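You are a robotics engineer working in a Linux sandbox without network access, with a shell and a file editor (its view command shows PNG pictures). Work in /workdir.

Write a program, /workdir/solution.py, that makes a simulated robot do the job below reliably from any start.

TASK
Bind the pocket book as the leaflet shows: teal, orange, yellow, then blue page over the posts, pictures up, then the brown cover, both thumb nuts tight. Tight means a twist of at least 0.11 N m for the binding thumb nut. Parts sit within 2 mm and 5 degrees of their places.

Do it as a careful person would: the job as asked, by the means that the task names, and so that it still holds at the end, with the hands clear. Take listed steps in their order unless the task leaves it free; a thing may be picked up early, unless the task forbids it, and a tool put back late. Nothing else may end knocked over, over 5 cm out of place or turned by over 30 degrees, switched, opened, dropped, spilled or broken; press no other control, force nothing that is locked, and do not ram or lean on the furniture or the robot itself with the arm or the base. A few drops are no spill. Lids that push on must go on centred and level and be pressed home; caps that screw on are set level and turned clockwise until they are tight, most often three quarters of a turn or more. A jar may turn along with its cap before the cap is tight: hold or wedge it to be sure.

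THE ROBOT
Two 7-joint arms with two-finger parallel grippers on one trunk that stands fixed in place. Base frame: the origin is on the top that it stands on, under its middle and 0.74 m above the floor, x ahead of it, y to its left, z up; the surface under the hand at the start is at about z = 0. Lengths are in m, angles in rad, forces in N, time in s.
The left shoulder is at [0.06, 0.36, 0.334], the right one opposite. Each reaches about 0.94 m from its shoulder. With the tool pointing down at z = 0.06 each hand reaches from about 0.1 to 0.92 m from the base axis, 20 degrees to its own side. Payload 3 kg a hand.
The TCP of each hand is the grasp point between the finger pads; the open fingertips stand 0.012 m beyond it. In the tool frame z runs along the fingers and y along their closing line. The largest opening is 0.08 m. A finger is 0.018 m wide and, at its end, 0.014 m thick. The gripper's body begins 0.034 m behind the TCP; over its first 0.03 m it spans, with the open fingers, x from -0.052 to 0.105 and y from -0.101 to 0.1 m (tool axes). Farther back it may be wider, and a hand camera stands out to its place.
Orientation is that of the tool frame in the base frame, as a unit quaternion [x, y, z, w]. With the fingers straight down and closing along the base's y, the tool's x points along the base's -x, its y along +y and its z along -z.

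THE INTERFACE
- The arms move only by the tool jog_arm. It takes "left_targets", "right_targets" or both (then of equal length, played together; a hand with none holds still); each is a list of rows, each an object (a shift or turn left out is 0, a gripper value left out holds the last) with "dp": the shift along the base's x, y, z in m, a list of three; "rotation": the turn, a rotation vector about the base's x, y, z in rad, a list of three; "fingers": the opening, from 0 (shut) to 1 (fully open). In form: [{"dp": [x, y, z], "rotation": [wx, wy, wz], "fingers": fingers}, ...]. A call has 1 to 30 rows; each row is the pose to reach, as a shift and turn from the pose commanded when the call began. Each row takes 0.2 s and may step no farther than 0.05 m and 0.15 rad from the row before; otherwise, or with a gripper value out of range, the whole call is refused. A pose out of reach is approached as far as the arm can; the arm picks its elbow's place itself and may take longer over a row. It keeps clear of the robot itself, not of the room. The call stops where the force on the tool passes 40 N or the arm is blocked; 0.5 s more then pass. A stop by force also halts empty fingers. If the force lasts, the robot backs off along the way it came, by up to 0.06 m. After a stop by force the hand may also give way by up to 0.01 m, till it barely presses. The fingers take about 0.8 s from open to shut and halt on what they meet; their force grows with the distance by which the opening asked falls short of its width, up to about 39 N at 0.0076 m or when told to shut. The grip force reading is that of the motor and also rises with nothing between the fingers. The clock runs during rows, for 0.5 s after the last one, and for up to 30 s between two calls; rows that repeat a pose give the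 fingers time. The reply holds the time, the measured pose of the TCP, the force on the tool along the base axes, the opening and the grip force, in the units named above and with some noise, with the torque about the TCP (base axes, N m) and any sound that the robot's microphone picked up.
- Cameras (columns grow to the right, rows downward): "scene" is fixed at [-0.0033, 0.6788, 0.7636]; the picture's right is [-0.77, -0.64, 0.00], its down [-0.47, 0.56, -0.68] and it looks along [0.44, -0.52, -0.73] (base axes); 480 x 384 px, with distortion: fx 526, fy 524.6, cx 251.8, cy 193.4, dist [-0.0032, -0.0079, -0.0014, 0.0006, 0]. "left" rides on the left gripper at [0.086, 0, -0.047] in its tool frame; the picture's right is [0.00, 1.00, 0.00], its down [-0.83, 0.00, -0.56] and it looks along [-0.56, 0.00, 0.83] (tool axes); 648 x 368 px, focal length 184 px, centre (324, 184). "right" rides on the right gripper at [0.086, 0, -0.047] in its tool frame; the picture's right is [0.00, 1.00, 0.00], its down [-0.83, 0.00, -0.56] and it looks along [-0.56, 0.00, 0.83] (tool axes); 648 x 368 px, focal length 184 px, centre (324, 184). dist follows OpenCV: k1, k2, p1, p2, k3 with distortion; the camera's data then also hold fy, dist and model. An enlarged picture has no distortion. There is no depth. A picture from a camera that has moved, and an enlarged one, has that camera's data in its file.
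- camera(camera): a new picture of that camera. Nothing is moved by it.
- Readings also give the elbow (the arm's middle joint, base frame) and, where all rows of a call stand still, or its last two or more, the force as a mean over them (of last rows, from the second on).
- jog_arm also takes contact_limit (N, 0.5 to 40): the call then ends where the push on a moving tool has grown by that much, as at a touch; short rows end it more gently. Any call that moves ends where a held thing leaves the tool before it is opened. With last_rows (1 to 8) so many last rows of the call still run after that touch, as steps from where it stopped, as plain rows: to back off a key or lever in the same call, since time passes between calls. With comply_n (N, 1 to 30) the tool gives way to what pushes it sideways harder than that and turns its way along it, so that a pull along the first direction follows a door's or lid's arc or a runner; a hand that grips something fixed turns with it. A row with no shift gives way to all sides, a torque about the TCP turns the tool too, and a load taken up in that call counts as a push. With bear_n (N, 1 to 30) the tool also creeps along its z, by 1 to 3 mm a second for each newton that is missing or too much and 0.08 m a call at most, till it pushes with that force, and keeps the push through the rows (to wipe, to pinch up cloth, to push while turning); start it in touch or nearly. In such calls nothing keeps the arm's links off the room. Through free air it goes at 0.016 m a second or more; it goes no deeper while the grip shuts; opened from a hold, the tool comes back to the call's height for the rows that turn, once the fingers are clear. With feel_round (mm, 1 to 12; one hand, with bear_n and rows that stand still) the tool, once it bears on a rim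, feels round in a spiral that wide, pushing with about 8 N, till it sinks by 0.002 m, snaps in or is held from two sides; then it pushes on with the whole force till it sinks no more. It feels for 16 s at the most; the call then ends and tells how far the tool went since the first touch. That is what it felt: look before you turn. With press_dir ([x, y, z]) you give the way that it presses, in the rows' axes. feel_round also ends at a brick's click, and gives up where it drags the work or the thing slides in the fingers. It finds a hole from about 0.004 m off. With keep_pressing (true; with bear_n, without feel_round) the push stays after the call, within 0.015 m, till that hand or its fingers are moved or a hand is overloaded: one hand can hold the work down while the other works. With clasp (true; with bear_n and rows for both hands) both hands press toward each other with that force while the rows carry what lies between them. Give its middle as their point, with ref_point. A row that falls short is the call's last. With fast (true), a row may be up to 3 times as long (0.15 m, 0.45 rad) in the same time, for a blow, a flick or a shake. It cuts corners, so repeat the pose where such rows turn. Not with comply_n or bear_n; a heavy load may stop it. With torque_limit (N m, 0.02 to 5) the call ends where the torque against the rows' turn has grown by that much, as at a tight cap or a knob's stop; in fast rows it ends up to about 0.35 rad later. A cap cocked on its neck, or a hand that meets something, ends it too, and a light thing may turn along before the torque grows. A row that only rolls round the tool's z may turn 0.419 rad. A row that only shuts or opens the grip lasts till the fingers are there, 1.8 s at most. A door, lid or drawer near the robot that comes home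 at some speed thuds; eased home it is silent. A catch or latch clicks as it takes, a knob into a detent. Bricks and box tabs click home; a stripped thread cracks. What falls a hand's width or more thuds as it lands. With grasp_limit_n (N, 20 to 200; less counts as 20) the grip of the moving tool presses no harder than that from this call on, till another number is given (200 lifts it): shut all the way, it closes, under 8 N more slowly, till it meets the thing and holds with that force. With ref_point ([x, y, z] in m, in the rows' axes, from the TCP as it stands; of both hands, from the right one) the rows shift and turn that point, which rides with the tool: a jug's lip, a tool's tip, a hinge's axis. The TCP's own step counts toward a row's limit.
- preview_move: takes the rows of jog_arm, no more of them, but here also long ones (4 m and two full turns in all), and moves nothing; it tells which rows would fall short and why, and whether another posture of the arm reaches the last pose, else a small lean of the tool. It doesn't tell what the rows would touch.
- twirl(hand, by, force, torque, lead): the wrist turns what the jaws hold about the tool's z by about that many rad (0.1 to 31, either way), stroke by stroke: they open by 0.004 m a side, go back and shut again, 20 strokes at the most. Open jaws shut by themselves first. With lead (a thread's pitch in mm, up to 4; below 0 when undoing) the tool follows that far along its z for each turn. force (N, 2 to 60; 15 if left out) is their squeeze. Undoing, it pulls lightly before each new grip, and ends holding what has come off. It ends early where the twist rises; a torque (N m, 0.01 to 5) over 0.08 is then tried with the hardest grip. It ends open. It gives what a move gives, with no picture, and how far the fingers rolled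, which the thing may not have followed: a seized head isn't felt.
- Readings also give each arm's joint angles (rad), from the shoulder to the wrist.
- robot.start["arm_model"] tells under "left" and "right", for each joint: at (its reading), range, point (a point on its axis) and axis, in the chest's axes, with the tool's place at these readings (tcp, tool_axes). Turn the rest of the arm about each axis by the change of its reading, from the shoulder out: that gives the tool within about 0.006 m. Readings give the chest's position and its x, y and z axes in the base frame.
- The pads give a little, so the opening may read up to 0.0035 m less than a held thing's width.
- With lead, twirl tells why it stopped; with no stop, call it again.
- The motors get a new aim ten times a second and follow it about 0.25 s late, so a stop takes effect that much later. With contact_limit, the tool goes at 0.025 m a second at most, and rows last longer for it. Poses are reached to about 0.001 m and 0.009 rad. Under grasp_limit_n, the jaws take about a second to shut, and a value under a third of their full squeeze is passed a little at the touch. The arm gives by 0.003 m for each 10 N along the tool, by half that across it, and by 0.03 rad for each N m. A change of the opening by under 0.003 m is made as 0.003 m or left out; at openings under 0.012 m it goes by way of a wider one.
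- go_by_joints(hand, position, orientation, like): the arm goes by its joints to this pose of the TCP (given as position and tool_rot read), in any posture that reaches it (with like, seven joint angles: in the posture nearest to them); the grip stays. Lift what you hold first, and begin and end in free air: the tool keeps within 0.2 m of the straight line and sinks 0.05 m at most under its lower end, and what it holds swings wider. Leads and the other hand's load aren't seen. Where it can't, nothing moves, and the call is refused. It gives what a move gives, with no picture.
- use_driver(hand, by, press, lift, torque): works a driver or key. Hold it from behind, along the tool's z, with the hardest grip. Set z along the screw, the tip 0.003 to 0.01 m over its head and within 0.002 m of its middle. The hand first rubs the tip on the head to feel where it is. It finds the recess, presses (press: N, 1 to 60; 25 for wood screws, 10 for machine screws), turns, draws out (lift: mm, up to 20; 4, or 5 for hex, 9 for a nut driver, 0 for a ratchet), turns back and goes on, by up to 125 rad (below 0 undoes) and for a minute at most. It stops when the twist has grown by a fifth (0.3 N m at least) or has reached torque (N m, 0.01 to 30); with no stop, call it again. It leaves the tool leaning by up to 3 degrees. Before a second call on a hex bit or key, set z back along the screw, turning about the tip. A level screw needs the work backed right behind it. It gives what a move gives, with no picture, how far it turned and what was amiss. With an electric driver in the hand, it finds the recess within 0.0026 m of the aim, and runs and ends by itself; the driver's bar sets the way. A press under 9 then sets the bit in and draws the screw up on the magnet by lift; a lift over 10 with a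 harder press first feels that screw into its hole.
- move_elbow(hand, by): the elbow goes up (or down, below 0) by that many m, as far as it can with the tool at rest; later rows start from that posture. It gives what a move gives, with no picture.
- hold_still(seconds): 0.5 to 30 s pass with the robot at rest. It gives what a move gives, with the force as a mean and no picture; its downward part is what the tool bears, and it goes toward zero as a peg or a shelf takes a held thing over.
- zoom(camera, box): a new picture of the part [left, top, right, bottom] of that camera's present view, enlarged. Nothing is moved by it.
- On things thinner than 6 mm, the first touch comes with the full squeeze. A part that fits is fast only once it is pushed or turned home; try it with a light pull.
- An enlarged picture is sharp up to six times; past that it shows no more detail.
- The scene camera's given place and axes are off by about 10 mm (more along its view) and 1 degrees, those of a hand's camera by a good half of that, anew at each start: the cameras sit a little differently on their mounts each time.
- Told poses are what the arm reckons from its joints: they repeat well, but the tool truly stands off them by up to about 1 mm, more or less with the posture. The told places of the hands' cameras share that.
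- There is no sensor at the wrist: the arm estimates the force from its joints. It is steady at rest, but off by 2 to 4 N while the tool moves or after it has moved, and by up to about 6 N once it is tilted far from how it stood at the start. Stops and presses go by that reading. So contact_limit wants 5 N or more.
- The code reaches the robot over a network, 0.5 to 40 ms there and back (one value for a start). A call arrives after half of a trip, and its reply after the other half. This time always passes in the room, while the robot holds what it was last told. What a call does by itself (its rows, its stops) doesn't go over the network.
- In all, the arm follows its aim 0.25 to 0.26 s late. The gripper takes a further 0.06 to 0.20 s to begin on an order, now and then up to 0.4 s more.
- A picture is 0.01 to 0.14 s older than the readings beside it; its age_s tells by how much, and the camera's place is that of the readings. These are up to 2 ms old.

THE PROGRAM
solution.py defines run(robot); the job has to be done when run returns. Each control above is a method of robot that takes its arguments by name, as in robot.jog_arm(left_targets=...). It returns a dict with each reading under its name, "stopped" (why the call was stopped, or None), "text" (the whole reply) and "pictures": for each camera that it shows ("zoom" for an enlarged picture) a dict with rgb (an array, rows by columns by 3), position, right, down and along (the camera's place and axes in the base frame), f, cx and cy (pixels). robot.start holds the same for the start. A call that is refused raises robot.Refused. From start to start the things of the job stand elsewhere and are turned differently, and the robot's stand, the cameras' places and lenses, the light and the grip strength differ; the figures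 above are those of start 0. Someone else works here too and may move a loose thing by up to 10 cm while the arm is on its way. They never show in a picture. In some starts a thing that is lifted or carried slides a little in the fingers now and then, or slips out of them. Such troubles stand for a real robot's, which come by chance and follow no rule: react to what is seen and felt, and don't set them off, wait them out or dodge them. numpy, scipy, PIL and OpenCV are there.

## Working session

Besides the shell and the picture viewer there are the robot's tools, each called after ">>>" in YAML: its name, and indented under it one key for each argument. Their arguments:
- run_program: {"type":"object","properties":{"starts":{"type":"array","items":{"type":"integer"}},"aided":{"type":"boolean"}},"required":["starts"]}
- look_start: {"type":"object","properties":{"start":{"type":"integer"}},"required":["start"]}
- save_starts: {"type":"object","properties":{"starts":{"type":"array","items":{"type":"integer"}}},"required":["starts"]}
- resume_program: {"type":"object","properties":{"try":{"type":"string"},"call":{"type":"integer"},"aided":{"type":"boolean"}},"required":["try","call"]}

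Start 0 reads:
clock: 0.0
left_position: [0.5685, 0.3126, 0.3146]
left_tool_rot: [0.0, 1.0, 0.0, 0.0]
left_contact_force: [0.0, 0.0, 0.0]
left_torque: [0.0, 0.0, 0.0]
left_gripper_width: 0.08
left_grasp_force: 0.1
left_joint angles: [0.054, -0.091, 0.038, 2.222, 0.003, 1.011, 0.089]
left_elbow: [0.113, 0.3541, 0.656]
right_position: [0.5745, -0.1904, 0.3454]
right_tool_rot: [0.0, 1.0, 0.0, 0.0]
right_contact_force: [0.0, 0.0, 0.0]
right_torque: [0.0, 0.0, 0.0]
right_gripper_width: 0.08
right_grasp_force: 0.0
right_joint angles: [0.239, -0.028, 0.079, 2.066, 0.003, 1.103, 0.316]
right_elbow: [0.1298, -0.3359, 0.652]
chest position: [0.0001, 0.0002, 0.334]
chest axes: [[1.0, 0.0, 0.0], [0.0, 1.0, 0.0], [0.0, 0.0, 1.0]]
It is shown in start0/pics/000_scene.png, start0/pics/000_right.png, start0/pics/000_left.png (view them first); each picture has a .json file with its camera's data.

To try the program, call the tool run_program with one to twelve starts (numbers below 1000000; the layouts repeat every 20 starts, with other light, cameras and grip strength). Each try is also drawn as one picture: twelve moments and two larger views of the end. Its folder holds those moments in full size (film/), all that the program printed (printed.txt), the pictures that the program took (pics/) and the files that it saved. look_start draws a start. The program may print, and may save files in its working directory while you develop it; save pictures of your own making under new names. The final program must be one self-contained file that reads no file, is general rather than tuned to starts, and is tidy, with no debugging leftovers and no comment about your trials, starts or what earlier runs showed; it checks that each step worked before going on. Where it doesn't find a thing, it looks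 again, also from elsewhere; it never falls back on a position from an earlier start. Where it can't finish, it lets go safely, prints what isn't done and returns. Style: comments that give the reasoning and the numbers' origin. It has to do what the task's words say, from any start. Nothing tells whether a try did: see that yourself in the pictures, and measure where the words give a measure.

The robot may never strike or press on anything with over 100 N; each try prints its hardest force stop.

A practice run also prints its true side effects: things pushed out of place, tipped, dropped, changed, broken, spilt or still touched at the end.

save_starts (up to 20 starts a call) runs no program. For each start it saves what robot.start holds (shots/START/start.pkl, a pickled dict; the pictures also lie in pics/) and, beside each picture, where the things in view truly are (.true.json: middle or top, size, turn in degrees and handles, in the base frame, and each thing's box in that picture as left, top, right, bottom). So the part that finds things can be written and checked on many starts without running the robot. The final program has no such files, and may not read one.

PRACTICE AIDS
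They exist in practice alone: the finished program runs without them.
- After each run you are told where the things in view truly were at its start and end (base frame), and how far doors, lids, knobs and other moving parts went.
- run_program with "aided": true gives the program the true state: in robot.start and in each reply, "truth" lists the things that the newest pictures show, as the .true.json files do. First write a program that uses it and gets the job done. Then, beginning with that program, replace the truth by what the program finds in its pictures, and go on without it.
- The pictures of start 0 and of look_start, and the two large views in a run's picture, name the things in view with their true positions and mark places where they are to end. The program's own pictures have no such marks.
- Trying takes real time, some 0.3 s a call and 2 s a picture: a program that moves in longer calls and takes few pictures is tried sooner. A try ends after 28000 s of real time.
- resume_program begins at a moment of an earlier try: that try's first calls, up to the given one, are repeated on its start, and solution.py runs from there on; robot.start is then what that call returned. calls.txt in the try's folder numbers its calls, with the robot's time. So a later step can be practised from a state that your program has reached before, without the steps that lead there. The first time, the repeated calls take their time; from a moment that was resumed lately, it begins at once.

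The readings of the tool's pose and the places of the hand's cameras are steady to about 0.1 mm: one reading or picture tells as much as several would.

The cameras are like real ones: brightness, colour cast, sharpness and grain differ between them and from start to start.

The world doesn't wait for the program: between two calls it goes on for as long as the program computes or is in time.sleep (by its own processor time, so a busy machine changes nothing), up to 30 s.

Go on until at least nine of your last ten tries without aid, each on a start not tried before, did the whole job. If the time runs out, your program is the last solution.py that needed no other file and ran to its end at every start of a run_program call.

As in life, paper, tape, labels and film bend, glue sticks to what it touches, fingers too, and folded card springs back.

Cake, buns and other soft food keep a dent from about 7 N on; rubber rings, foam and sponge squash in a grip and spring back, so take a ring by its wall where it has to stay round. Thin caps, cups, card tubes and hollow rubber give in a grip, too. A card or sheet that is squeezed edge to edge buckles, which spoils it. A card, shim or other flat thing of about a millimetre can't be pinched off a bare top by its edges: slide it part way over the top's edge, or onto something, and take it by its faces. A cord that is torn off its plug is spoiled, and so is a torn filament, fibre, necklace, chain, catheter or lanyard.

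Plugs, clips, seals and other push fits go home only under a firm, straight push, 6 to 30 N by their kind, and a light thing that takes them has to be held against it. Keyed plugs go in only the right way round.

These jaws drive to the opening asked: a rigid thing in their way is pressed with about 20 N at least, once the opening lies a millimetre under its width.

```bash
cd /workdir; ls -laR . | head -50; for f in start0/pics/*.json; do echo $f; cat $f; echo; done; nproc; free -g; python3 -c "import cv2, scipy, numpy; print(cv2.__version__, scipy.__version__, numpy.__version__)"
```

```text
.:
total 16
drwxr-xr-x  4 agent agent 4096 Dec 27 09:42 .
drwxr-xr-x 22 root  root  4096 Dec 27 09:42 ..
drwxr-xr-x  2 agent agent 4096 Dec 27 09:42 pics
drwxr-xr-x  3 agent agent 4096 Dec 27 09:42 start0

./pics:
total 8
drwxr-xr-x 2 agent agent 4096 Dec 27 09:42 .
drwxr-xr-x 4 agent agent 4096 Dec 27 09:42 ..

./start0:
total 12
drwxr-xr-x 3 agent agent 4096 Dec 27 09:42 .
drwxr-xr-x 4 agent agent 4096 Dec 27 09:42 ..
drwxr-xr-x 2 agent agent 4096 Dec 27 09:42 pics

./start0/pics:
total 996
drwxr-xr-x 2 agent agent   4096 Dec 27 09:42 .
drwxr-xr-x 3 agent agent   4096 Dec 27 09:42 ..
-rw-r--r-- 1 agent agent    191 Jan  1  1970 000_left.json
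-rw-r--r-- 1 agent agent 352999 Jan  1  1970 000_left.png
-rw-r--r-- 1 agent agent    196 Jan  1  1970 000_right.json
-rw-r--r-- 1 agent agent 327006 Jan  1  1970 000_right.png
-rw-r--r-- 1 agent agent    279 Jan  1  1970 000_scene.json
-rw-r--r-- 1 agent agent 314729 Jan  1  1970 000_scene.png
start0/pics/000_left.json
{"position": [0.4828, 0.3126, 0.362], "right": [0.0019, 1.0, 0.0013], "down": [0.8265, -0.0023, 0.5629], "along": [0.5629, 0.0, -0.8265], "f": 183.7, "cx": 324.0, "cy": 184.0, "age_s": 0.019}
start0/pics/000_right.json
{"position": [0.4882, -0.1912, 0.3924], "right": [0.0014, 1.0, 0.0013], "down": [0.8263, -0.0019, 0.5632], "along": [0.5632, 0.0003, -0.8263], "f": 183.7, "cx": 324.0, "cy": 184.0, "age_s": 0.013}
start0/pics/000_scene.json
{"position": [-0.0033, 0.6788, 0.7636], "right": [-0.7674, -0.6412, 0.0], "down": [-0.4701, 0.5626, -0.6801], "along": [0.4361, -0.5219, -0.7331], "f": 526.0, "cx": 251.8, "cy": 193.4, "fy": 524.6, "dist": [-0.0032, -0.0079, -0.0014, 0.0006, 0], "model": "radial", "age_s": 0.07}
2
               total        used        free      shared  buff/cache   available
Mem:               3           0           3           0           0           3
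Swap:              0           0           0
4.12.0 1.16.1 2.3.5
```

View /workdir/start0/pics/000_scene.png

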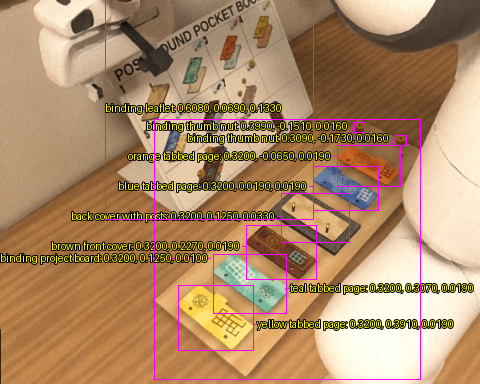

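View /workdir/start0/pics/000_right.png

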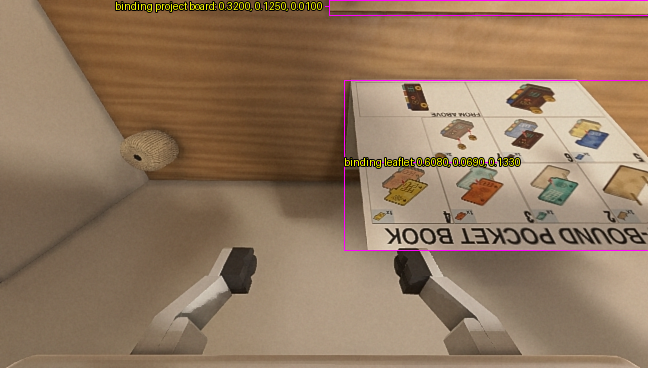

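View /workdir/start0/pics/000_left.png

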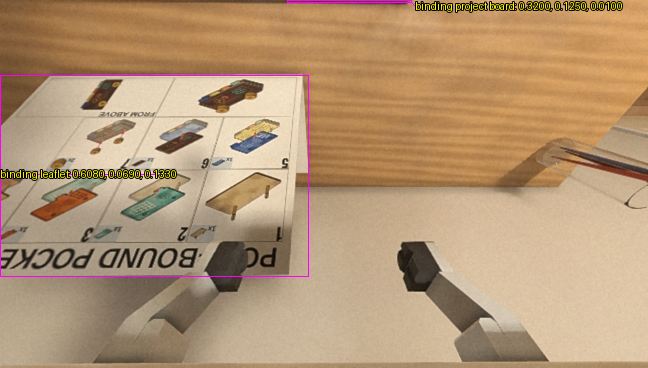

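>>> save_starts:
  starts: [0,1,2,3,4,5,6,7,8,9,10,11,12,13,14,15,16,17,18,19]

```text
shots/0: start.pkl, pics/000_scene.true.json, pics/000_right.true.json, pics/000_left.true.json
shots/1: start.pkl, pics/000_scene.true.json, pics/000_right.true.json, pics/000_left.true.json
shots/2: start.pkl, pics/000_scene.true.json, pics/000_right.true.json, pics/000_left.true.json
shots/3: start.pkl, pics/000_scene.true.json, pics/000_right.true.json, pics/000_left.true.json
shots/4: start.pkl, pics/000_scene.true.json, pics/000_right.true.json, pics/000_left.true.json
shots/5: start.pkl, pics/000_scene.true.json, pics/000_right.true.json, pics/000_left.true.json
shots/6: start.pkl, pics/000_scene.true.json, pics/000_right.true.json, pics/000_left.true.json
shots/7: start.pkl, pics/000_scene.true.json, pics/000_right.true.json, pics/000_left.true.json
shots/8: start.pkl, pics/000_scene.true.json, pics/000_right.true.json, pics/000_left.true.json
shots/9: start.pkl, pics/000_scene.true.json, pics/000_right.true.json, pics/000_left.true.json
shots/10: start.pkl, pics/000_scene.true.json, pics/000_right.true.json, pics/000_left.true.json
shots/11: start.pkl, pics/000_scene.true.json, pics/000_right.true.json, pics/000_left.true.json
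shots/12: start.pkl, pics/000_scene.true.json, pics/000_right.true.json, pics/000_left.true.json
shots/13: start.pkl, pics/000_scene.true.json, pics/000_right.true.json, pics/000_left.true.json
shots/14: start.pkl, pics/000_scene.true.json, pics/000_right.true.json, pics/000_left.true.json
shots/15: start.pkl, pics/000_scene.true.json, pics/000_right.true.json, pics/000_left.true.json
shots/16: start.pkl, pics/000_scene.true.json, pics/000_right.true.json, pics/000_left.true.json
shots/17: start.pkl, pics/000_scene.true.json, pics/000_right.true.json, pics/000_left.true.json
shots/18: start.pkl, pics/000_scene.true.json, pics/000_right.true.json, pics/000_left.true.json
shots/19: start.pkl, pics/000_scene.true.json, pics/000_right.true.json, pics/000_left.true.json
```

```bash
cd /workdir; ls -R shots/0; cat shots/0/pics/000_scene.true.json; echo; python3 -c "
import pickle
d=pickle.load(open('shots/0/start.pkl','rb'))
for k,v in d.items():
    if k=='pictures':
        for c,p in v.items(): print(c,{a:(b if a!='rgb' else b.shape) for a,b in p.items()})
    else: print(k,':',v)
"
```

```text
shots/0:
pics
start.pkl

shots/0/pics:
000_left.json
000_left.png
000_left.true.json
000_right.json
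000_right.png
000_right.true.json
000_scene.json
000_scene.png
000_scene.true.json
{"time_s": 0.0, "things": [{"name": "back cover with posts", "centre": [0.32, 0.125, 0.033], "size": [0.052, 0.12, 0.027], "yaw": -90.0, "tilt": 0, "foot_top_z": [0.019, 0.047], "box": [281, 193, 349, 242]}, {"name": "teal tabbed page", "centre": [0.32, 0.307, 0.019], "size": [0.06, 0.12, 0.003], "yaw": -90.0, "tilt": 0, "foot_top_z": [0.017, 0.02], "box": [213, 254, 286, 313]}, {"name": "orange tabbed page", "centre": [0.32, -0.065, 0.019], "size": [0.06, 0.12, 0.003], "yaw": -90.0, "tilt": 0, "foot_top_z": [0.017, 0.02], "box": [337, 145, 400, 186]}, {"name": "yellow tabbed page", "centre": [0.32, 0.391, 0.019], "size": [0.06, 0.12, 0.003], "yaw": -90.0, "tilt": 0, "foot_top_z": [0.017, 0.02], "box": [178, 285, 253, 350]}, {"name": "blue tabbed page", "centre": [0.32, 0.019, 0.019], "size": [0.06, 0.12, 0.003], "yaw": -90.0, "tilt": 0, "foot_top_z": [0.017, 0.02], "box": [313, 166, 378, 210]}, {"name": "brown front cover", "centre": [0.32, 0.227, 0.019], "size": [0.052, 0.12, 0.004], "yaw": -90.0, "tilt": 0, "foot_top_z": [0.017, 0.021], "box": [246, 225, 316, 279]}, {"name": "binding thumb nut", "centre": [0.309, -0.173, 0.016], "size": [0.022, 0.022, 0.014], "yaw": -158.0, "tilt": 0, "foot_top_z": [0.009, 0.023], "box": [395, 135, 406, 145]}, {"name": "binding thumb nut", "centre": [0.399, -0.151, 0.016], "size": [0.022, 0.022, 0.014], "yaw": 45.0, "tilt": 0, "foot_top_z": [0.009, 0.023], "box": [354, 122, 365, 132]}, {"name": "binding leaflet", "centre": [0.608, 0.069, 0.133], "size": [0.42, 0.193, 0.265], "yaw": -89.0, "tilt": 0, "foot_top_z": [0.0, 0.265], "box": [105, -8, 313, 219]}, {"name": "binding project board", "centre": [0.32, 0.125, 0.01], "size": [0.62, 0.2, 0.019], "yaw":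 -90.0, "tilt": 0, "foot_top_z": [0.0, 0.019], "box": [154, 119, 420, 379]}]}
stopped : None
text : clock: 0.0
left_position: [0.5685, 0.3126, 0.3146]
left_tool_rot: [0.0, 1.0, 0.0, 0.0]
left_contact_force: [0.0, 0.0, 0.0]
left_torque: [0.0, 0.0, 0.0]
left_gripper_width: 0.08
left_grasp_force: 0.1
left_joint angles: [0.054, -0.091, 0.038, 2.222, 0.003, 1.011, 0.089]
left_elbow: [0.113, 0.3541, 0.656]
right_position: [0.5745, -0.1904, 0.3454]
right_tool_rot: [0.0, 1.0, 0.0, 0.0]
right_contact_force: [0.0, 0.0, 0.0]
right_torque: [0.0, 0.0, 0.0]
right_gripper_width: 0.08
right_grasp_force: 0.0
right_joint angles: [0.239, -0.028, 0.079, 2.066, 0.003, 1.103, 0.316]
right_elbow: [0.1298, -0.3359, 0.652]
chest position: [0.0001, 0.0002, 0.334]
chest axes: [[1.0, 0.0, 0.0], [0.0, 1.0, 0.0], [0.0, 0.0, 1.0]]
clock : 0.0
left_position : [0.5685, 0.3126, 0.3146]
left_tool_rot : [0.0, 1.0, 0.0, 0.0]
left_contact_force : [0.0, 0.0, 0.0]
left_torque : [0.0, 0.0, 0.0]
left_gripper_width : 0.08
left_grasp_force : 0.1
left_joint angles : [0.054, -0.091, 0.038, 2.222, 0.003, 1.011, 0.089]
left_elbow : [0.113, 0.3541, 0.656]
right_position : [0.5745, -0.1904, 0.3454]
right_tool_rot : [0.0, 1.0, 0.0, 0.0]
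right_contact_force : [0.0, 0.0, 0.0]
right_torque : [0.0, 0.0, 0.0]
right_gripper_width : 0.08
right_grasp_force : 0.0
right_joint angles : [0.239, -0.028, 0.079, 2.066, 0.003, 1.103, 0.316]
right_elbow : [0.1298, -0.3359, 0.652]
chest position : [0.0001, 0.0002, 0.334]
chest axes : [[1.0, 0.0, 0.0], [0.0, 1.0, 0.0], [0.0, 0.0, 1.0]]
scene {'position': array([-0.0033,  0.6788,  0.7636]), 'right': array([-0.7674, -0.6412,  0.    ]), 'down': array([-0.4701,  0.5626, -0.6801]), 'along': array([ 0.4361, -0.5219, -0.7331]), 'f': 526.0, 'cx': 251.8, 'cy': 193.4, 'fy': 524.6, 'dist': array([-0.0032, -0.0079, -0.0014,  0.0006,  0.    ]), 'model': 'radial', 'age_s': 0.07, 'rgb': (384, 480, 3)}
right {'position': array([ 0.4882, -0.1912,  0.3924]), 'right': array([0.0014, 1.    , 0.0013]), 'down': array([ 0.8263, -0.0019,  0.5632]), 'along': array([ 5.632e-01,  3.000e-04, -8.263e-01]), 'f': 183.7, 'cx': 324.0, 'cy': 184.0, 'age_s': 0.013, 'rgb': (368, 648, 3)}
left {'position': array([0.4828, 0.3126, 0.362 ]), 'right': array([0.0019, 1.    , 0.0013]), 'down': array([ 0.8265, -0.0023,  0.5629]), 'along': array([ 0.5629,  0.    , -0.8265]), 'f': 183.7, 'cx': 324.0, 'cy': 184.0, 'age_s': 0.019, 'rgb': (368, 648, 3)}
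arm_model : {'left': {'at': [0.05376, -0.09006, 0.0384, 2.22215, 0.00419, 1.00985, 0.08971], 'range': [[-2.86234, 2.86234], [-1.72788, 1.72788], [-2.86234, 2.86234], [0.10472, 3.03687], [-2.86234, 2.86234], [-0.57596, 3.12414], [-3.64774, 2.07694]], 'point': [[0.06, 0.36, 0.0], [0.06, 0.36, 0.0], [0.0316, 0.3615, 0.3148], [0.1134, 0.3539, 0.3222], [0.4809, 0.3205, 0.1876], [0.4809, 0.3205, 0.1876], [0.5685, 0.3126, 0.0806]], 'axis': [[0.0, 0.0, -1.0], [0.0538, 0.9986, 0.0], [0.0899, -0.0048, -0.9959], [0.092, 0.9958, 0.0035], [-0.8432, 0.076, 0.5323], [0.0897, 0.996, -0.0001], [0.0003, 0.0001, 1.0]], 'slides': [False, False, False, False, False, False, False], 'tcp': [0.5685, 0.3126, -0.0194], 'tool_axes': [[-1.0, 0.0002, 0.0003], [0.0002, 1.0, -0.0001], [-0.0003, -0.0001, -1.0]]}, 'right': {'at': [0.23963, -0.02723, 0.07837, 2.0663, 0.00279, 1.10252, 0.3166], 'range': [[-2.86234, 2.86234], [-1.72788, 1.72788], [-2.86234, 2.86234], [0.10472, 3.03687], [-2.86234, 2.86234], [-0.57596, 3.12414], [-3.64774, 2.07694]], 'point': [[0.06, -0.36, 0.0], [0.06, -0.36, 0.0], [0.0517, -0.362, 0.3159], [0.13, -0.3362, 0.3182], [0.4909, -0.2177, 0.2184], [0.4909, -0.2177, 0.2184], [0.5745, -0.1902, 0.1114]], 'axis': [[0.0, 0.0, 1.0], [-0.2373, 0.9714, 0.0], [-0.0264, -0.0064, 0.9996], [-0.3126, 0.9499, -0.0021], [0.8479, 0.2781, -0.4515], [-0.3114, 0.9503, 0.0004], [-0.0002, 0.0003, -1.0]], 'slides': [False, False, False, False, False, False, False], 'tcp': [0.5745, -0.1902, 0.0114], 'tool_axes': [[-1.0, -0.0001, 0.0002], [-0.0001, 1.0, 0.0003], [-0.0002, 0.0003, -1.0]]}}
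```

```bash
cd /workdir; python3 -c "
from PIL import Image
import pickle
for g in range(2):
    W=Image.new('RGB',(480*4,384*3))
    for i in range(10):
        d=pickle.load(open(f'shots/{g*10+i}/start.pkl','rb'))
        W.paste(Image.fromarray(d['pictures']['scene']['rgb']),((i%4)*480,(i//4)*384))
    W.save(f'/tmp/m{g}.png')
"
```

```text
(no output)
```

View /tmp/m0.png

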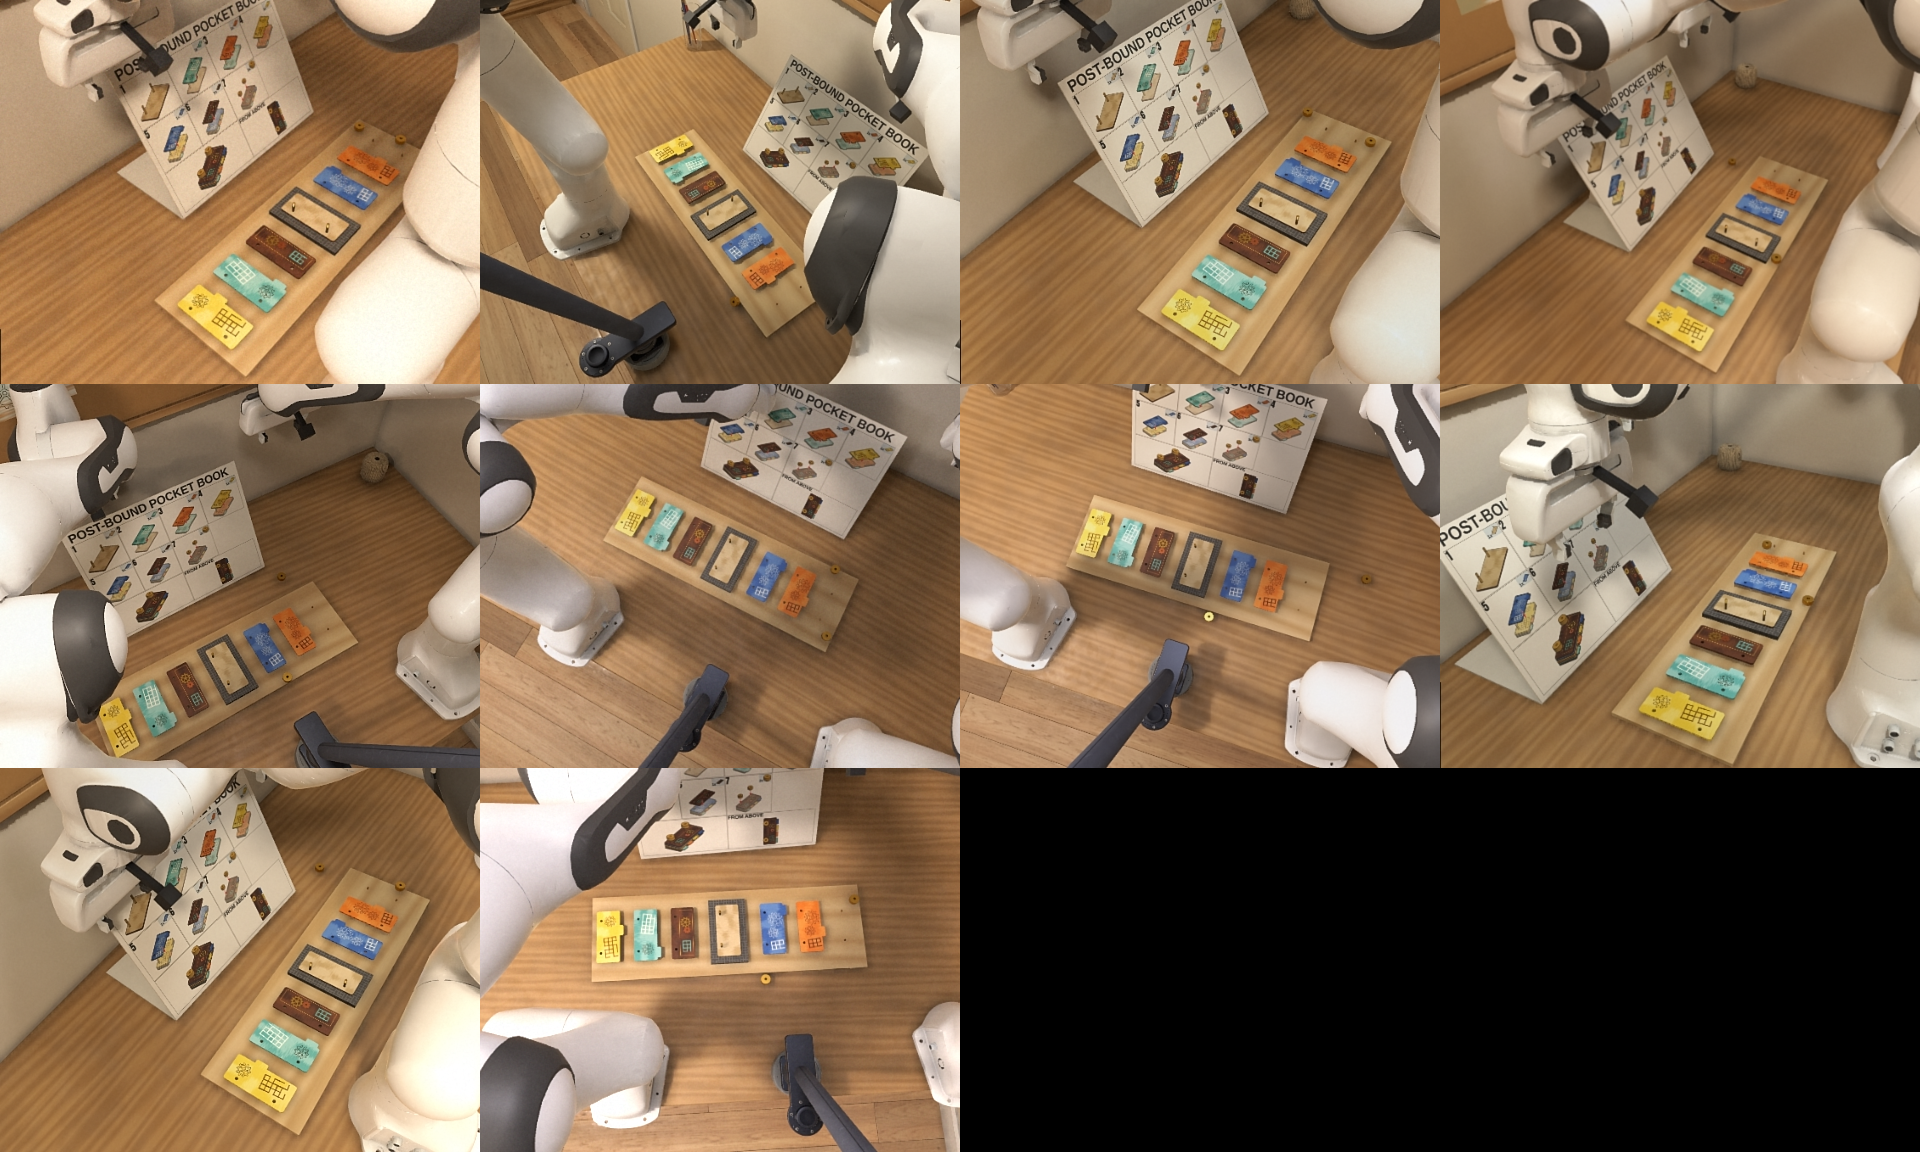

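View /tmp/m1.png

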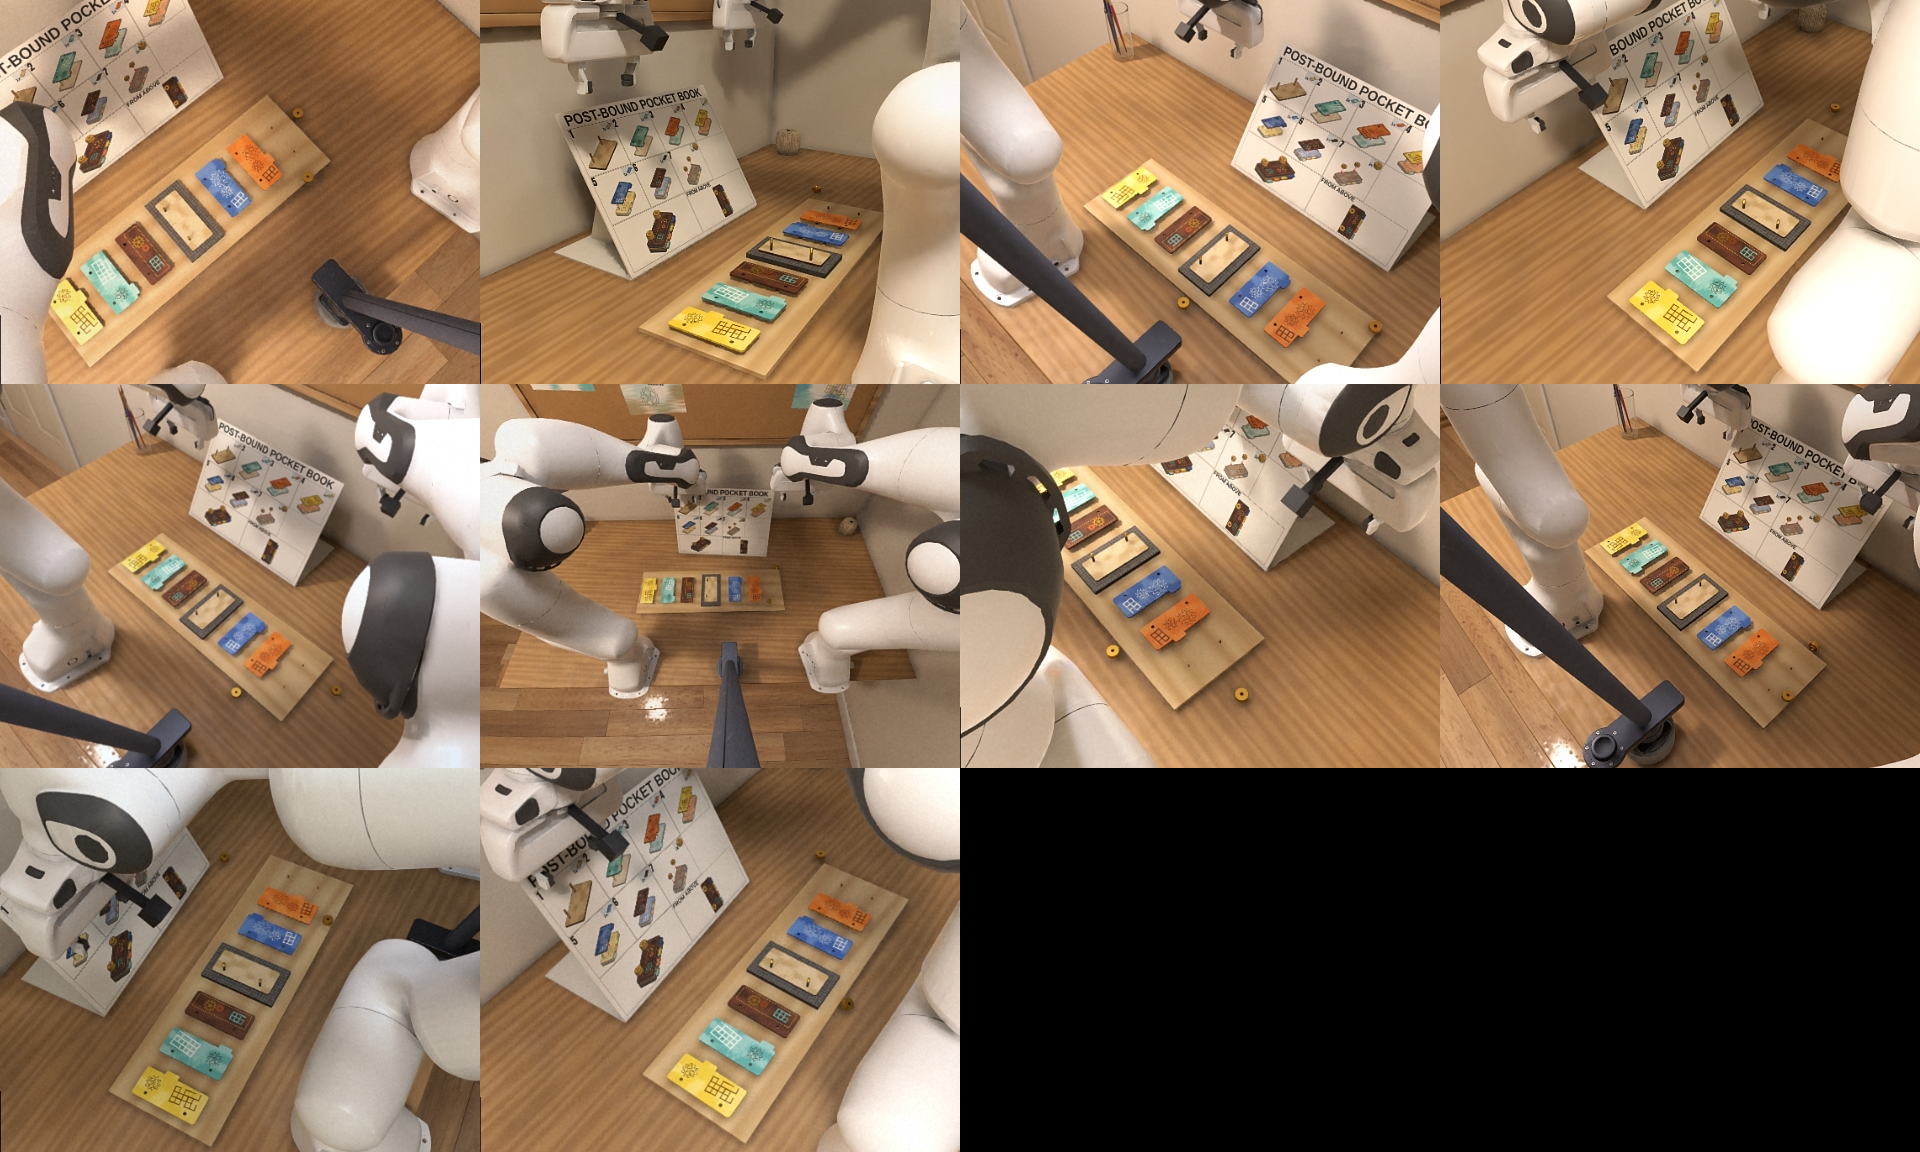

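```bash
cd /workdir; python3 -c "
import json,pickle
for i in range(20):
    t=json.load(open(f'shots/{i}/pics/000_scene.true.json'))['things']
    d=pickle.load(open(f'shots/{i}/start.pkl','rb'))
    print(i, d['left_position'], d['right_position'], d['chest position'], d['pictures']['scene']['position'])
    print('   ', ' | '.join('%s %s %s'%(x['name'].replace('binding ','')[:6],' '.join('%.0f'%(1000*c) for c in x['centre']),x['yaw']) for x in t))
"
```

```text
0 [0.5685, 0.3126, 0.3146] [0.5745, -0.1904, 0.3454] [0.0001, 0.0002, 0.334] [-0.0033  0.6788  0.7636]
    back c 320 125 33 -90.0 | teal t 320 307 19 -90.0 | orange 320 -65 19 -90.0 | yellow 320 391 19 -90.0 | blue t 320 19 19 -90.0 | brown  320 227 19 -90.0 | thumb  309 -173 16 -158.0 | thumb  399 -151 16 45.0 | leafle 608 69 133 -89.0 | projec 320 125 10 -90.0
1 [0.5089, 0.4385, 0.3236] [0.6322, -0.0372, 0.3512] [-0.0, 0.0001, 0.334] [ 0.0348 -0.2679  0.88  ]
    back c 320 175 33 -90.0 | teal t 320 357 19 -90.0 | orange 320 -15 19 -90.0 | yellow 320 441 19 -90.0 | blue t 320 69 19 -90.0 | brown  320 277 19 -90.0 | thumb  212 -32 10 151.0 | thumb  444 -120 7 -135.0 | leafle 604 131 133 -86.0
2 [0.6183, 0.3081, 0.3433] [0.5736, -0.2359, 0.3244] [-0.0, -0.0001, 0.3341] [0.0737 0.7006 0.7748]
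    back c 322 127 33 -89.0 | teal t 319 309 19 -89.0 | orange 325 -63 19 -89.0 | yellow 318 393 19 -89.0 | blue t 323 21 19 -89.0 | brown  320 229 19 -89.0 | thumb  262 -146 16 143.0 | thumb  418 -158 16 -31.0 | leafle 604 84 133 -93.0 | ball o 645 -555 35 90.0
3 [0.5473, 0.37, 0.3351] [0.5996, -0.1169, 0.3402] [-0.0001, 0.0001, 0.3341] [0.0782 0.7776 0.7426]
    back c 320 125 33 -90.0 | teal t 320 307 19 -90.0 | orange 320 -65 19 -90.0 | yellow 320 391 19 -90.0 | blue t 320 19 19 -90.0 | brown  320 227 19 -90.0 | thumb  230 148 16 -26.0 | thumb  474 -119 7 23.0 | leafle 623 85 133 -87.0
4 [0.6192, 0.1888, 0.3169] [0.6124, -0.2658, 0.3115] [0.0001, -0.0002, 0.3339] [-0.0567  0.204   1.0292]
    back c 270 75 33 -90.0 | teal t 270 257 19 -90.0 | orange 270 -115 19 -90.0 | yellow 270 341 19 -90.0 | blue t 270 -31 19 -90.0 | brown  270 177 19 -90.0 | thumb  180 -35 16 161.0 | thumb  422 -170 7 -172.0 | leafle 564 62 133 -89.0 | ball o 595 -605 35 90.0
5 [0.56, 0.2385, 0.2634] [0.6142, -0.2669, 0.3188] [-0.0001, 0.0, 0.334] [ 0.0776 -0.0394  1.0614]
    back c 320 111 33 -89.0 | teal t 317 293 19 -89.0 | orange 324 -79 19 -89.0 | yellow 315 377 19 -89.0 | blue t 322 5 19 -89.0 | brown  318 213 19 -89.0 | thumb  260 -184 16 -85.0 | thumb  418 -133 16 -135.0 | leafle 604 88 133 -91.0 | projec 320 111 10 -89.0 | ball o 645 -555 35 90.0
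6 [0.5769, 0.183, 0.2829] [0.5246, -0.3001, 0.346] [0.0002, -0.0, 0.3342] [ 0.0403 -0.1104  1.016 ]
    back c 270 25 33 -90.0 | teal t 270 207 19 -90.0 | orange 270 -165 19 -90.0 | yellow 270 291 19 -90.0 | blue t 270 -81 19 -90.0 | brown  270 127 19 -90.0 | thumb  156 -41 7 153.0 | thumb  356 -377 7 -163.0 | leafle 566 59 133 -92.0 | projec 270 25 10 -90.0
7 [0.4686, 0.4819, 0.2817] [0.6431, 0.0538, 0.2945] [0.0001, 0.0, 0.3337] [0.086  0.928  0.5997]
    back c 320 225 33 -90.0 | teal t 320 407 19 -90.0 | orange 320 35 19 -90.0 | yellow 320 491 19 -90.0 | blue t 320 119 19 -90.0 | brown  320 327 19 -90.0 | thumb  227 138 16 17.0 | thumb  370 -28 16 16.0 | leafle 623 356 133 -90.0 | projec 320 225 10 -90.0
8 [0.5422, 0.3958, 0.2729] [0.5439, -0.0477, 0.2713] [0.0, -0.0, 0.3341] [0.1149 0.7023 0.8014]
    back c 270 175 33 -90.0 | teal t 270 357 19 -90.0 | orange 270 -15 19 -90.0 | yellow 270 441 19 -90.0 | blue t 270 69 19 -90.0 | brown  270 277 19 -90.0 | thumb  243 -128 16 -134.0 | thumb  432 -94 7 -98.0 | leafle 555 204 133 -94.0 | projec 270 175 10 -90.0
9 [0.4615, 0.2962, 0.3116] [0.5537, -0.0818, 0.3148] [0.0001, 0.0, 0.334] [0.0358 0.1338 0.9773]
    back c 320 125 33 -90.0 | teal t 320 307 19 -90.0 | orange 320 -65 19 -90.0 | yellow 320 391 19 -90.0 | blue t 320 19 19 -90.0 | brown  320 227 19 -90.0 | thumb  204 47 7 68.0 | thumb  379 -170 16 178.0 | leafle 618 116 133 -88.0 | projec 320 125 10 -90.0
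10 [0.4758, 0.295, 0.279] [0.5026, -0.2139, 0.295] [0.0, 0.0001, 0.3342] [0.0687 0.1714 1.0253]
    back c 320 125 33 -90.0 | teal t 320 307 19 -90.0 | orange 320 -65 19 -90.0 | yellow 320 391 19 -90.0 | blue t 320 19 19 -90.0 | brown  320 227 19 -90.0 | thumb  224 -121 16 60.0 | thumb  343 -204 7 55.0 | leafle 610 67 133 -90.0 | projec 320 125 10 -90.0
11 [0.5551, 0.3198, 0.3264] [0.6489, -0.2481, 0.3469] [-0.0001, -0.0002, 0.3342] [-0.0046  0.9184  0.4284]
    back c 320 125 33 -90.0 | teal t 320 307 19 -90.0 | orange 320 -65 19 -90.0 | yellow 320 391 19 -90.0 | blue t 320 19 19 -90.0 | brown  320 227 19 -90.0 | thumb  429 -257 7 -11.0 | leafle 611 116 133 -92.0 | ball o 645 -555 35 90.0 | projec 320 125 10 -90.0
12 [0.5188, 0.3119, 0.2816] [0.6068, -0.2348, 0.2699] [0.0, 0.0001, 0.334] [-0.1656 -0.321   0.8911]
    back c 270 75 33 -90.0 | teal t 270 257 19 -90.0 | orange 270 -115 19 -90.0 | yellow 270 341 19 -90.0 | blue t 270 -31 19 -90.0 | brown  270 177 19 -90.0 | thumb  153 59 7 79.0 | thumb  351 -228 16 100.0 | leafle 577 27 133 -91.0 | ball o 595 -605 35 90.0 | projec 270 75 10 -90.0
13 [0.5832, 0.3333, 0.2555] [0.5147, -0.1556, 0.2654] [0.0, 0.0001, 0.3339] [0.0109 0.6733 0.7334]
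    back c 320 125 33 -90.0 | teal t 320 307 19 -90.0 | orange 320 -65 19 -90.0 | yellow 320 391 19 -90.0 | blue t 320 19 19 -90.0 | brown  320 227 19 -90.0 | thumb  392 -257 7 177.0 | leafle 615 48 133 -87.0 | projec 320 125 10 -90.0
14 [0.5145, 0.4323, 0.3121] [0.6053, -0.1028, 0.3452] [0.0, 0.0, 0.3339] [-0.0474 -0.2741  0.8829]
    back c 320 175 33 -90.0 | teal t 320 357 19 -90.0 | orange 320 -15 19 -90.0 | yellow 320 441 19 -90.0 | blue t 320 69 19 -90.0 | brown  320 277 19 -90.0 | thumb  202 -18 7 -83.0 | thumb  357 -183 7 -92.0 | leafle 625 278 133 -90.0 | projec 320 175 10 -90.0
15 [0.5721, 0.1708, 0.2895] [0.5125, -0.2445, 0.3492] [0.0001, 0.0001, 0.334] [-0.0887 -0.002   0.8808]
    back c 320 75 33 -90.0 | teal t 320 257 19 -90.0 | orange 320 -115 19 -90.0 | yellow 320 341 19 -90.0 | blue t 320 -31 19 -90.0 | brown  320 177 19 -90.0 | thumb  261 -172 16 -179.0 | thumb  429 -229 9 163.0 | leafle 605 19 133 -94.0 | projec 320 75 10 -90.0
16 [0.5441, 0.1324, 0.2879] [0.499, -0.3131, 0.3194] [-0.0001, -0.0, 0.3341] [ 0.0811 -0.5667  0.8085]
    back c 320 25 33 -90.0 | teal t 320 207 19 -90.0 | orange 320 -165 19 -90.0 | yellow 320 291 19 -90.0 | blue t 320 -81 19 -90.0 | brown  320 127 19 -90.0 | thumb  204 -135 7 31.0 | thumb  318 -336 7 -50.0 | leafle 622 29 133 -91.0 | projec 320 25 10 -90.0
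17 [0.5437, 0.3944, 0.2546] [0.5389, -0.0625, 0.2893] [-0.0, 0.0, 0.334] [-0.1094 -0.2606  0.8005]
    back c 272 172 33 -90.0 | teal t 273 354 19 -90.0 | orange 271 -18 19 -90.0 | yellow 273 438 19 -90.0 | blue t 271 66 19 -90.0 | brown  272 274 19 -90.0 | thumb  249 -128 16 165.0 | thumb  383 -93 11 -87.0 | leafle 577 167 133 -91.0 | projec 272 172 10 -90.0
18 [0.4278, 0.3613, 0.3358] [0.6594, -0.0604, 0.2917] [-0.0001, 0.0001, 0.3339] [0.0607 0.6518 0.8789]
    back c 320 175 33 -90.0 | teal t 320 357 19 -90.0 | orange 320 -15 19 -90.0 | yellow 320 441 19 -90.0 | blue t 320 69 19 -90.0 | brown  320 277 19 -90.0 | thumb  231 -13 16 130.0 | thumb  507 -78 7 -83.0 | leafle 614 166 133 -88.0 | projec 320 175 10 -90.0
19 [0.5798, 0.3374, 0.31] [0.5847, -0.0785, 0.3419] [0.0, -0.0002, 0.3339] [0.0981 0.6666 0.7868]
    back c 320 125 33 -90.0 | teal t 320 307 19 -90.0 | orange 320 -65 19 -90.0 | yellow 320 391 19 -90.0 | blue t 320 19 19 -90.0 | brown  320 227 19 -90.0 | thumb  209 126 9 104.0 | thumb  439 -203 7 -2.0 | leafle 613 170 133 -88.0
```

```bash
cd /workdir; cat > solution.py <<'EOF'
import numpy as np, pickle
from scipy.spatial.transform import Rotation as Rot

def run(robot):
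    st = {'r': robot.start}
    def go(hand, p, R=None, fingers=None):
        r = st['r']
        p0 = np.array(r[hand+'_position']); R0 = Rot.from_quat(r[hand+'_tool_rot'])
        dp = np.array(p) - p0
        w = (R*R0.inv()).as_rotvec() if R is not None else np.zeros(3)
        n = int(max(1, np.ceil(np.linalg.norm(dp)/0.04), np.ceil(np.linalg.norm(w)/0.13)))
        rows = [dict(dp=list(dp*(i+1)/n), rotation=list(w*(i+1)/n)) for i in range(n)]
        if fingers is not None:
            for x in rows: x['fingers'] = fingers
        rows += [rows[-1]]*2
        st['r'] = robot.jog_arm(**{hand+'_targets': rows})
        print(st['r']['text'])
        print(list(st['r'].keys()), list(st['r'].get('pictures', {}).keys()))
        return st['r']
    down = Rot.from_quat([0,1,0,0])
    out = []
    z = robot.zoom(camera='scene', box=[100,0,320,220]); out.append(z)
    print(z['text'], {k:(v if k!='rgb' else v.shape) for k,v in z['pictures']['zoom'].items()})
    go('left', [0.40,0.31,0.3], down)
    go('left', [0.38,0.125,0.2], down)
    out.append(robot.camera(camera='left'))
    go('left', [0.33,0.125,0.10], down)
    out.append(robot.camera(camera='left'))
    for box in ([216,20,432,200],[0,20,216,200],[432,20,648,200]):
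        z = robot.zoom(camera='left', box=box); out.append(z)
        print(z['text'], {k:(v if k!='rgb' else v.shape) for k,v in z['pictures']['zoom'].items()})
    # look at the leaflet
    go('left', [0.36,0.09,0.22], Rot.from_rotvec([0,-0.6,0])*down)
    out.append(robot.camera(camera='left'))
    z = robot.zoom(camera='left', box=[150,0,500,260]); out.append(z)
    go('left', [0.36,0.125,0.22], down)
    pickle.dump(out, open('explore.pkl','wb'))
EOF
```

```text
(no output)
```

>>> run_program:
  starts: [0]
  aided: true

```text
start 0: the program ran to its end; ended at 10 s after 13 calls; force stops 0; side effects: none; picture: runs/002_start0/film.png
truly, at the start (base frame, m): back cover with posts middle [0.32, 0.125, 0.033], turned -90.0 degrees; teal tabbed page middle [0.32, 0.307, 0.019], turned -90.0 degrees; orange tabbed page middle [0.32, -0.065, 0.019], turned -90.0 degrees; yellow tabbed page middle [0.32, 0.391, 0.019], turned -90.0 degrees; blue tabbed page middle [0.32, 0.019, 0.019], turned -90.0 degrees; brown front cover middle [0.32, 0.227, 0.019], turned -90.0 degrees; binding thumb nut middle [0.309, -0.173, 0.016], turned -158.0 degrees; binding thumb nut middle [0.399, -0.151, 0.016], turned 45.0 degrees; binding leaflet middle [0.608, 0.069, 0.133], turned -89.0 degrees; binding project board middle [0.32, 0.125, 0.01], turned -90.0 degrees
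truly, at the end (base frame, m): back cover with posts middle [0.32, 0.125, 0.033], turned -90.0 degrees; teal tabbed page middle [0.32, 0.307, 0.019], turned -90.0 degrees; orange tabbed page middle [0.32, -0.065, 0.019], turned -90.0 degrees; yellow tabbed page middle [0.32, 0.391, 0.019], turned -90.0 degrees; blue tabbed page middle [0.32, 0.019, 0.019], turned -90.0 degrees; brown front cover middle [0.32, 0.227, 0.019], turned -90.0 degrees; binding thumb nut middle [0.309, -0.173, 0.016], turned -158.0 degrees; binding thumb nut middle [0.399, -0.151, 0.016], turned 45.0 degrees; binding project board middle [0.32, 0.125, 0.01], turned -90.0 degrees; binding leaflet middle [0.608, 0.069, 0.133], turned -89.0 degrees
-0.1]
left_gripper_width: 0.08
left_grasp_force: 0.0
left_joint angles: [0.002, -0.496, 0.841, 2.918, -0.469, 0.175, 1.302]
left_elbow: [-0.042, 0.2988, 0.6379]
right_position: [0.5744, -0.1902, 0.3452]
right_tool_rot: [0.0, 1.0, 0.0, 0.0]
right_contact_force: [0.3, 0.0, -0.8]
right_mean force: [0.4, -0.02, -0.76]
right_torque: [0.01, 0.12, -0.03]
right_gripper_width: 0.08
right_grasp_force: 0.1
right_joint angles: [0.239, -0.026, 0.079, 2.066, 0.003, 1.103, 0.318]
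right_elbow: [0.1298, -0.3359, 0.652]
left joints allow a turn about the tool's z of: [5.411, -1.92]
chest position: [0.0001, 0.0002, 0.334]
chest axes: [[1.0, 0.0, 0.0], [0.0, 1.0, 0.0], [0.0, 0.0, 1.0]]
['stopped', 'text', 'clock', 'left_position', 'left_tool_rot', 'left_contact_force', 'left_mean force', 'left_torque', 'left_gripper_width', 'left_grasp_force', 'left_joint angles', 'left_elbow', 'right_position', 'right_tool_rot', 'right_contact_force', 'right_mean force', 'right_torque', 'right_gripper_width', 'right_grasp_force', 'right_joint angles', 'right_elbow', "left joints allow a turn about the tool's z of", 'chest position', 'chest axes', 'truth', 'pictures'] []
clock: 10.0
left_position: [0.3602, 0.1255, 0.2203]
left_tool_rot: [0.0, 1.0, 0.001, -0.001]
left_contact_force: [-1.3, -0.6, -0.6]
left_mean force: [-1.33, -0.58, -1.08]
left_torque: [0.12, -0.26, 0.03]
left_gripper_width: 0.08
left_grasp_force: 0.1
left_joint angles: [0.51, -0.33, 0.164, 2.742, 0.08, 0.73, 0.606]
left_elbow: [0.0309, 0.361, 0.6589]
right_position: [0.5745, -0.1903, 0.3453]
right_tool_rot: [0.0, 1.0, 0.0, 0.0]
right_contact_force: [0.9, 0.4, -0.9]
right_mean force: [0.95, 0.26, -1.02]
right_torque: [-0.05, 0.19, -0.03]
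right_gripper_width: 0.08
right_grasp_force: 0.0
right_joint angles: [0.239, -0.026, 0.079, 2.066, 0.003, 1.103, 0.318]
right_elbow: [0.1298, -0.3359, 0.652]
left joints allow a turn about the tool's z of: [5.061, -2.094]
chest position: [0.0001, 0.0002, 0.334]
chest axes: [[1.0, 0.0, 0.0], [0.0, 1.0, 0.0], [0.0, 0.0, 1.0]]
['stopped', 'text', 'clock', 'left_position', 'left_tool_rot', 'left_contact_force', 'left_mean force', 'left_torque', 'left_gripper_width', 'left_grasp_force', 'left_joint angles', 'left_elbow', 'right_position', 'right_tool_rot', 'right_contact_force', 'right_mean force', 'right_torque', 'right_gripper_width', 'right_grasp_force', 'right_joint angles', 'right_elbow', "left joints allow a turn about the tool's z of", 'chest position', 'chest axes', 'truth', 'pictures'] []
```

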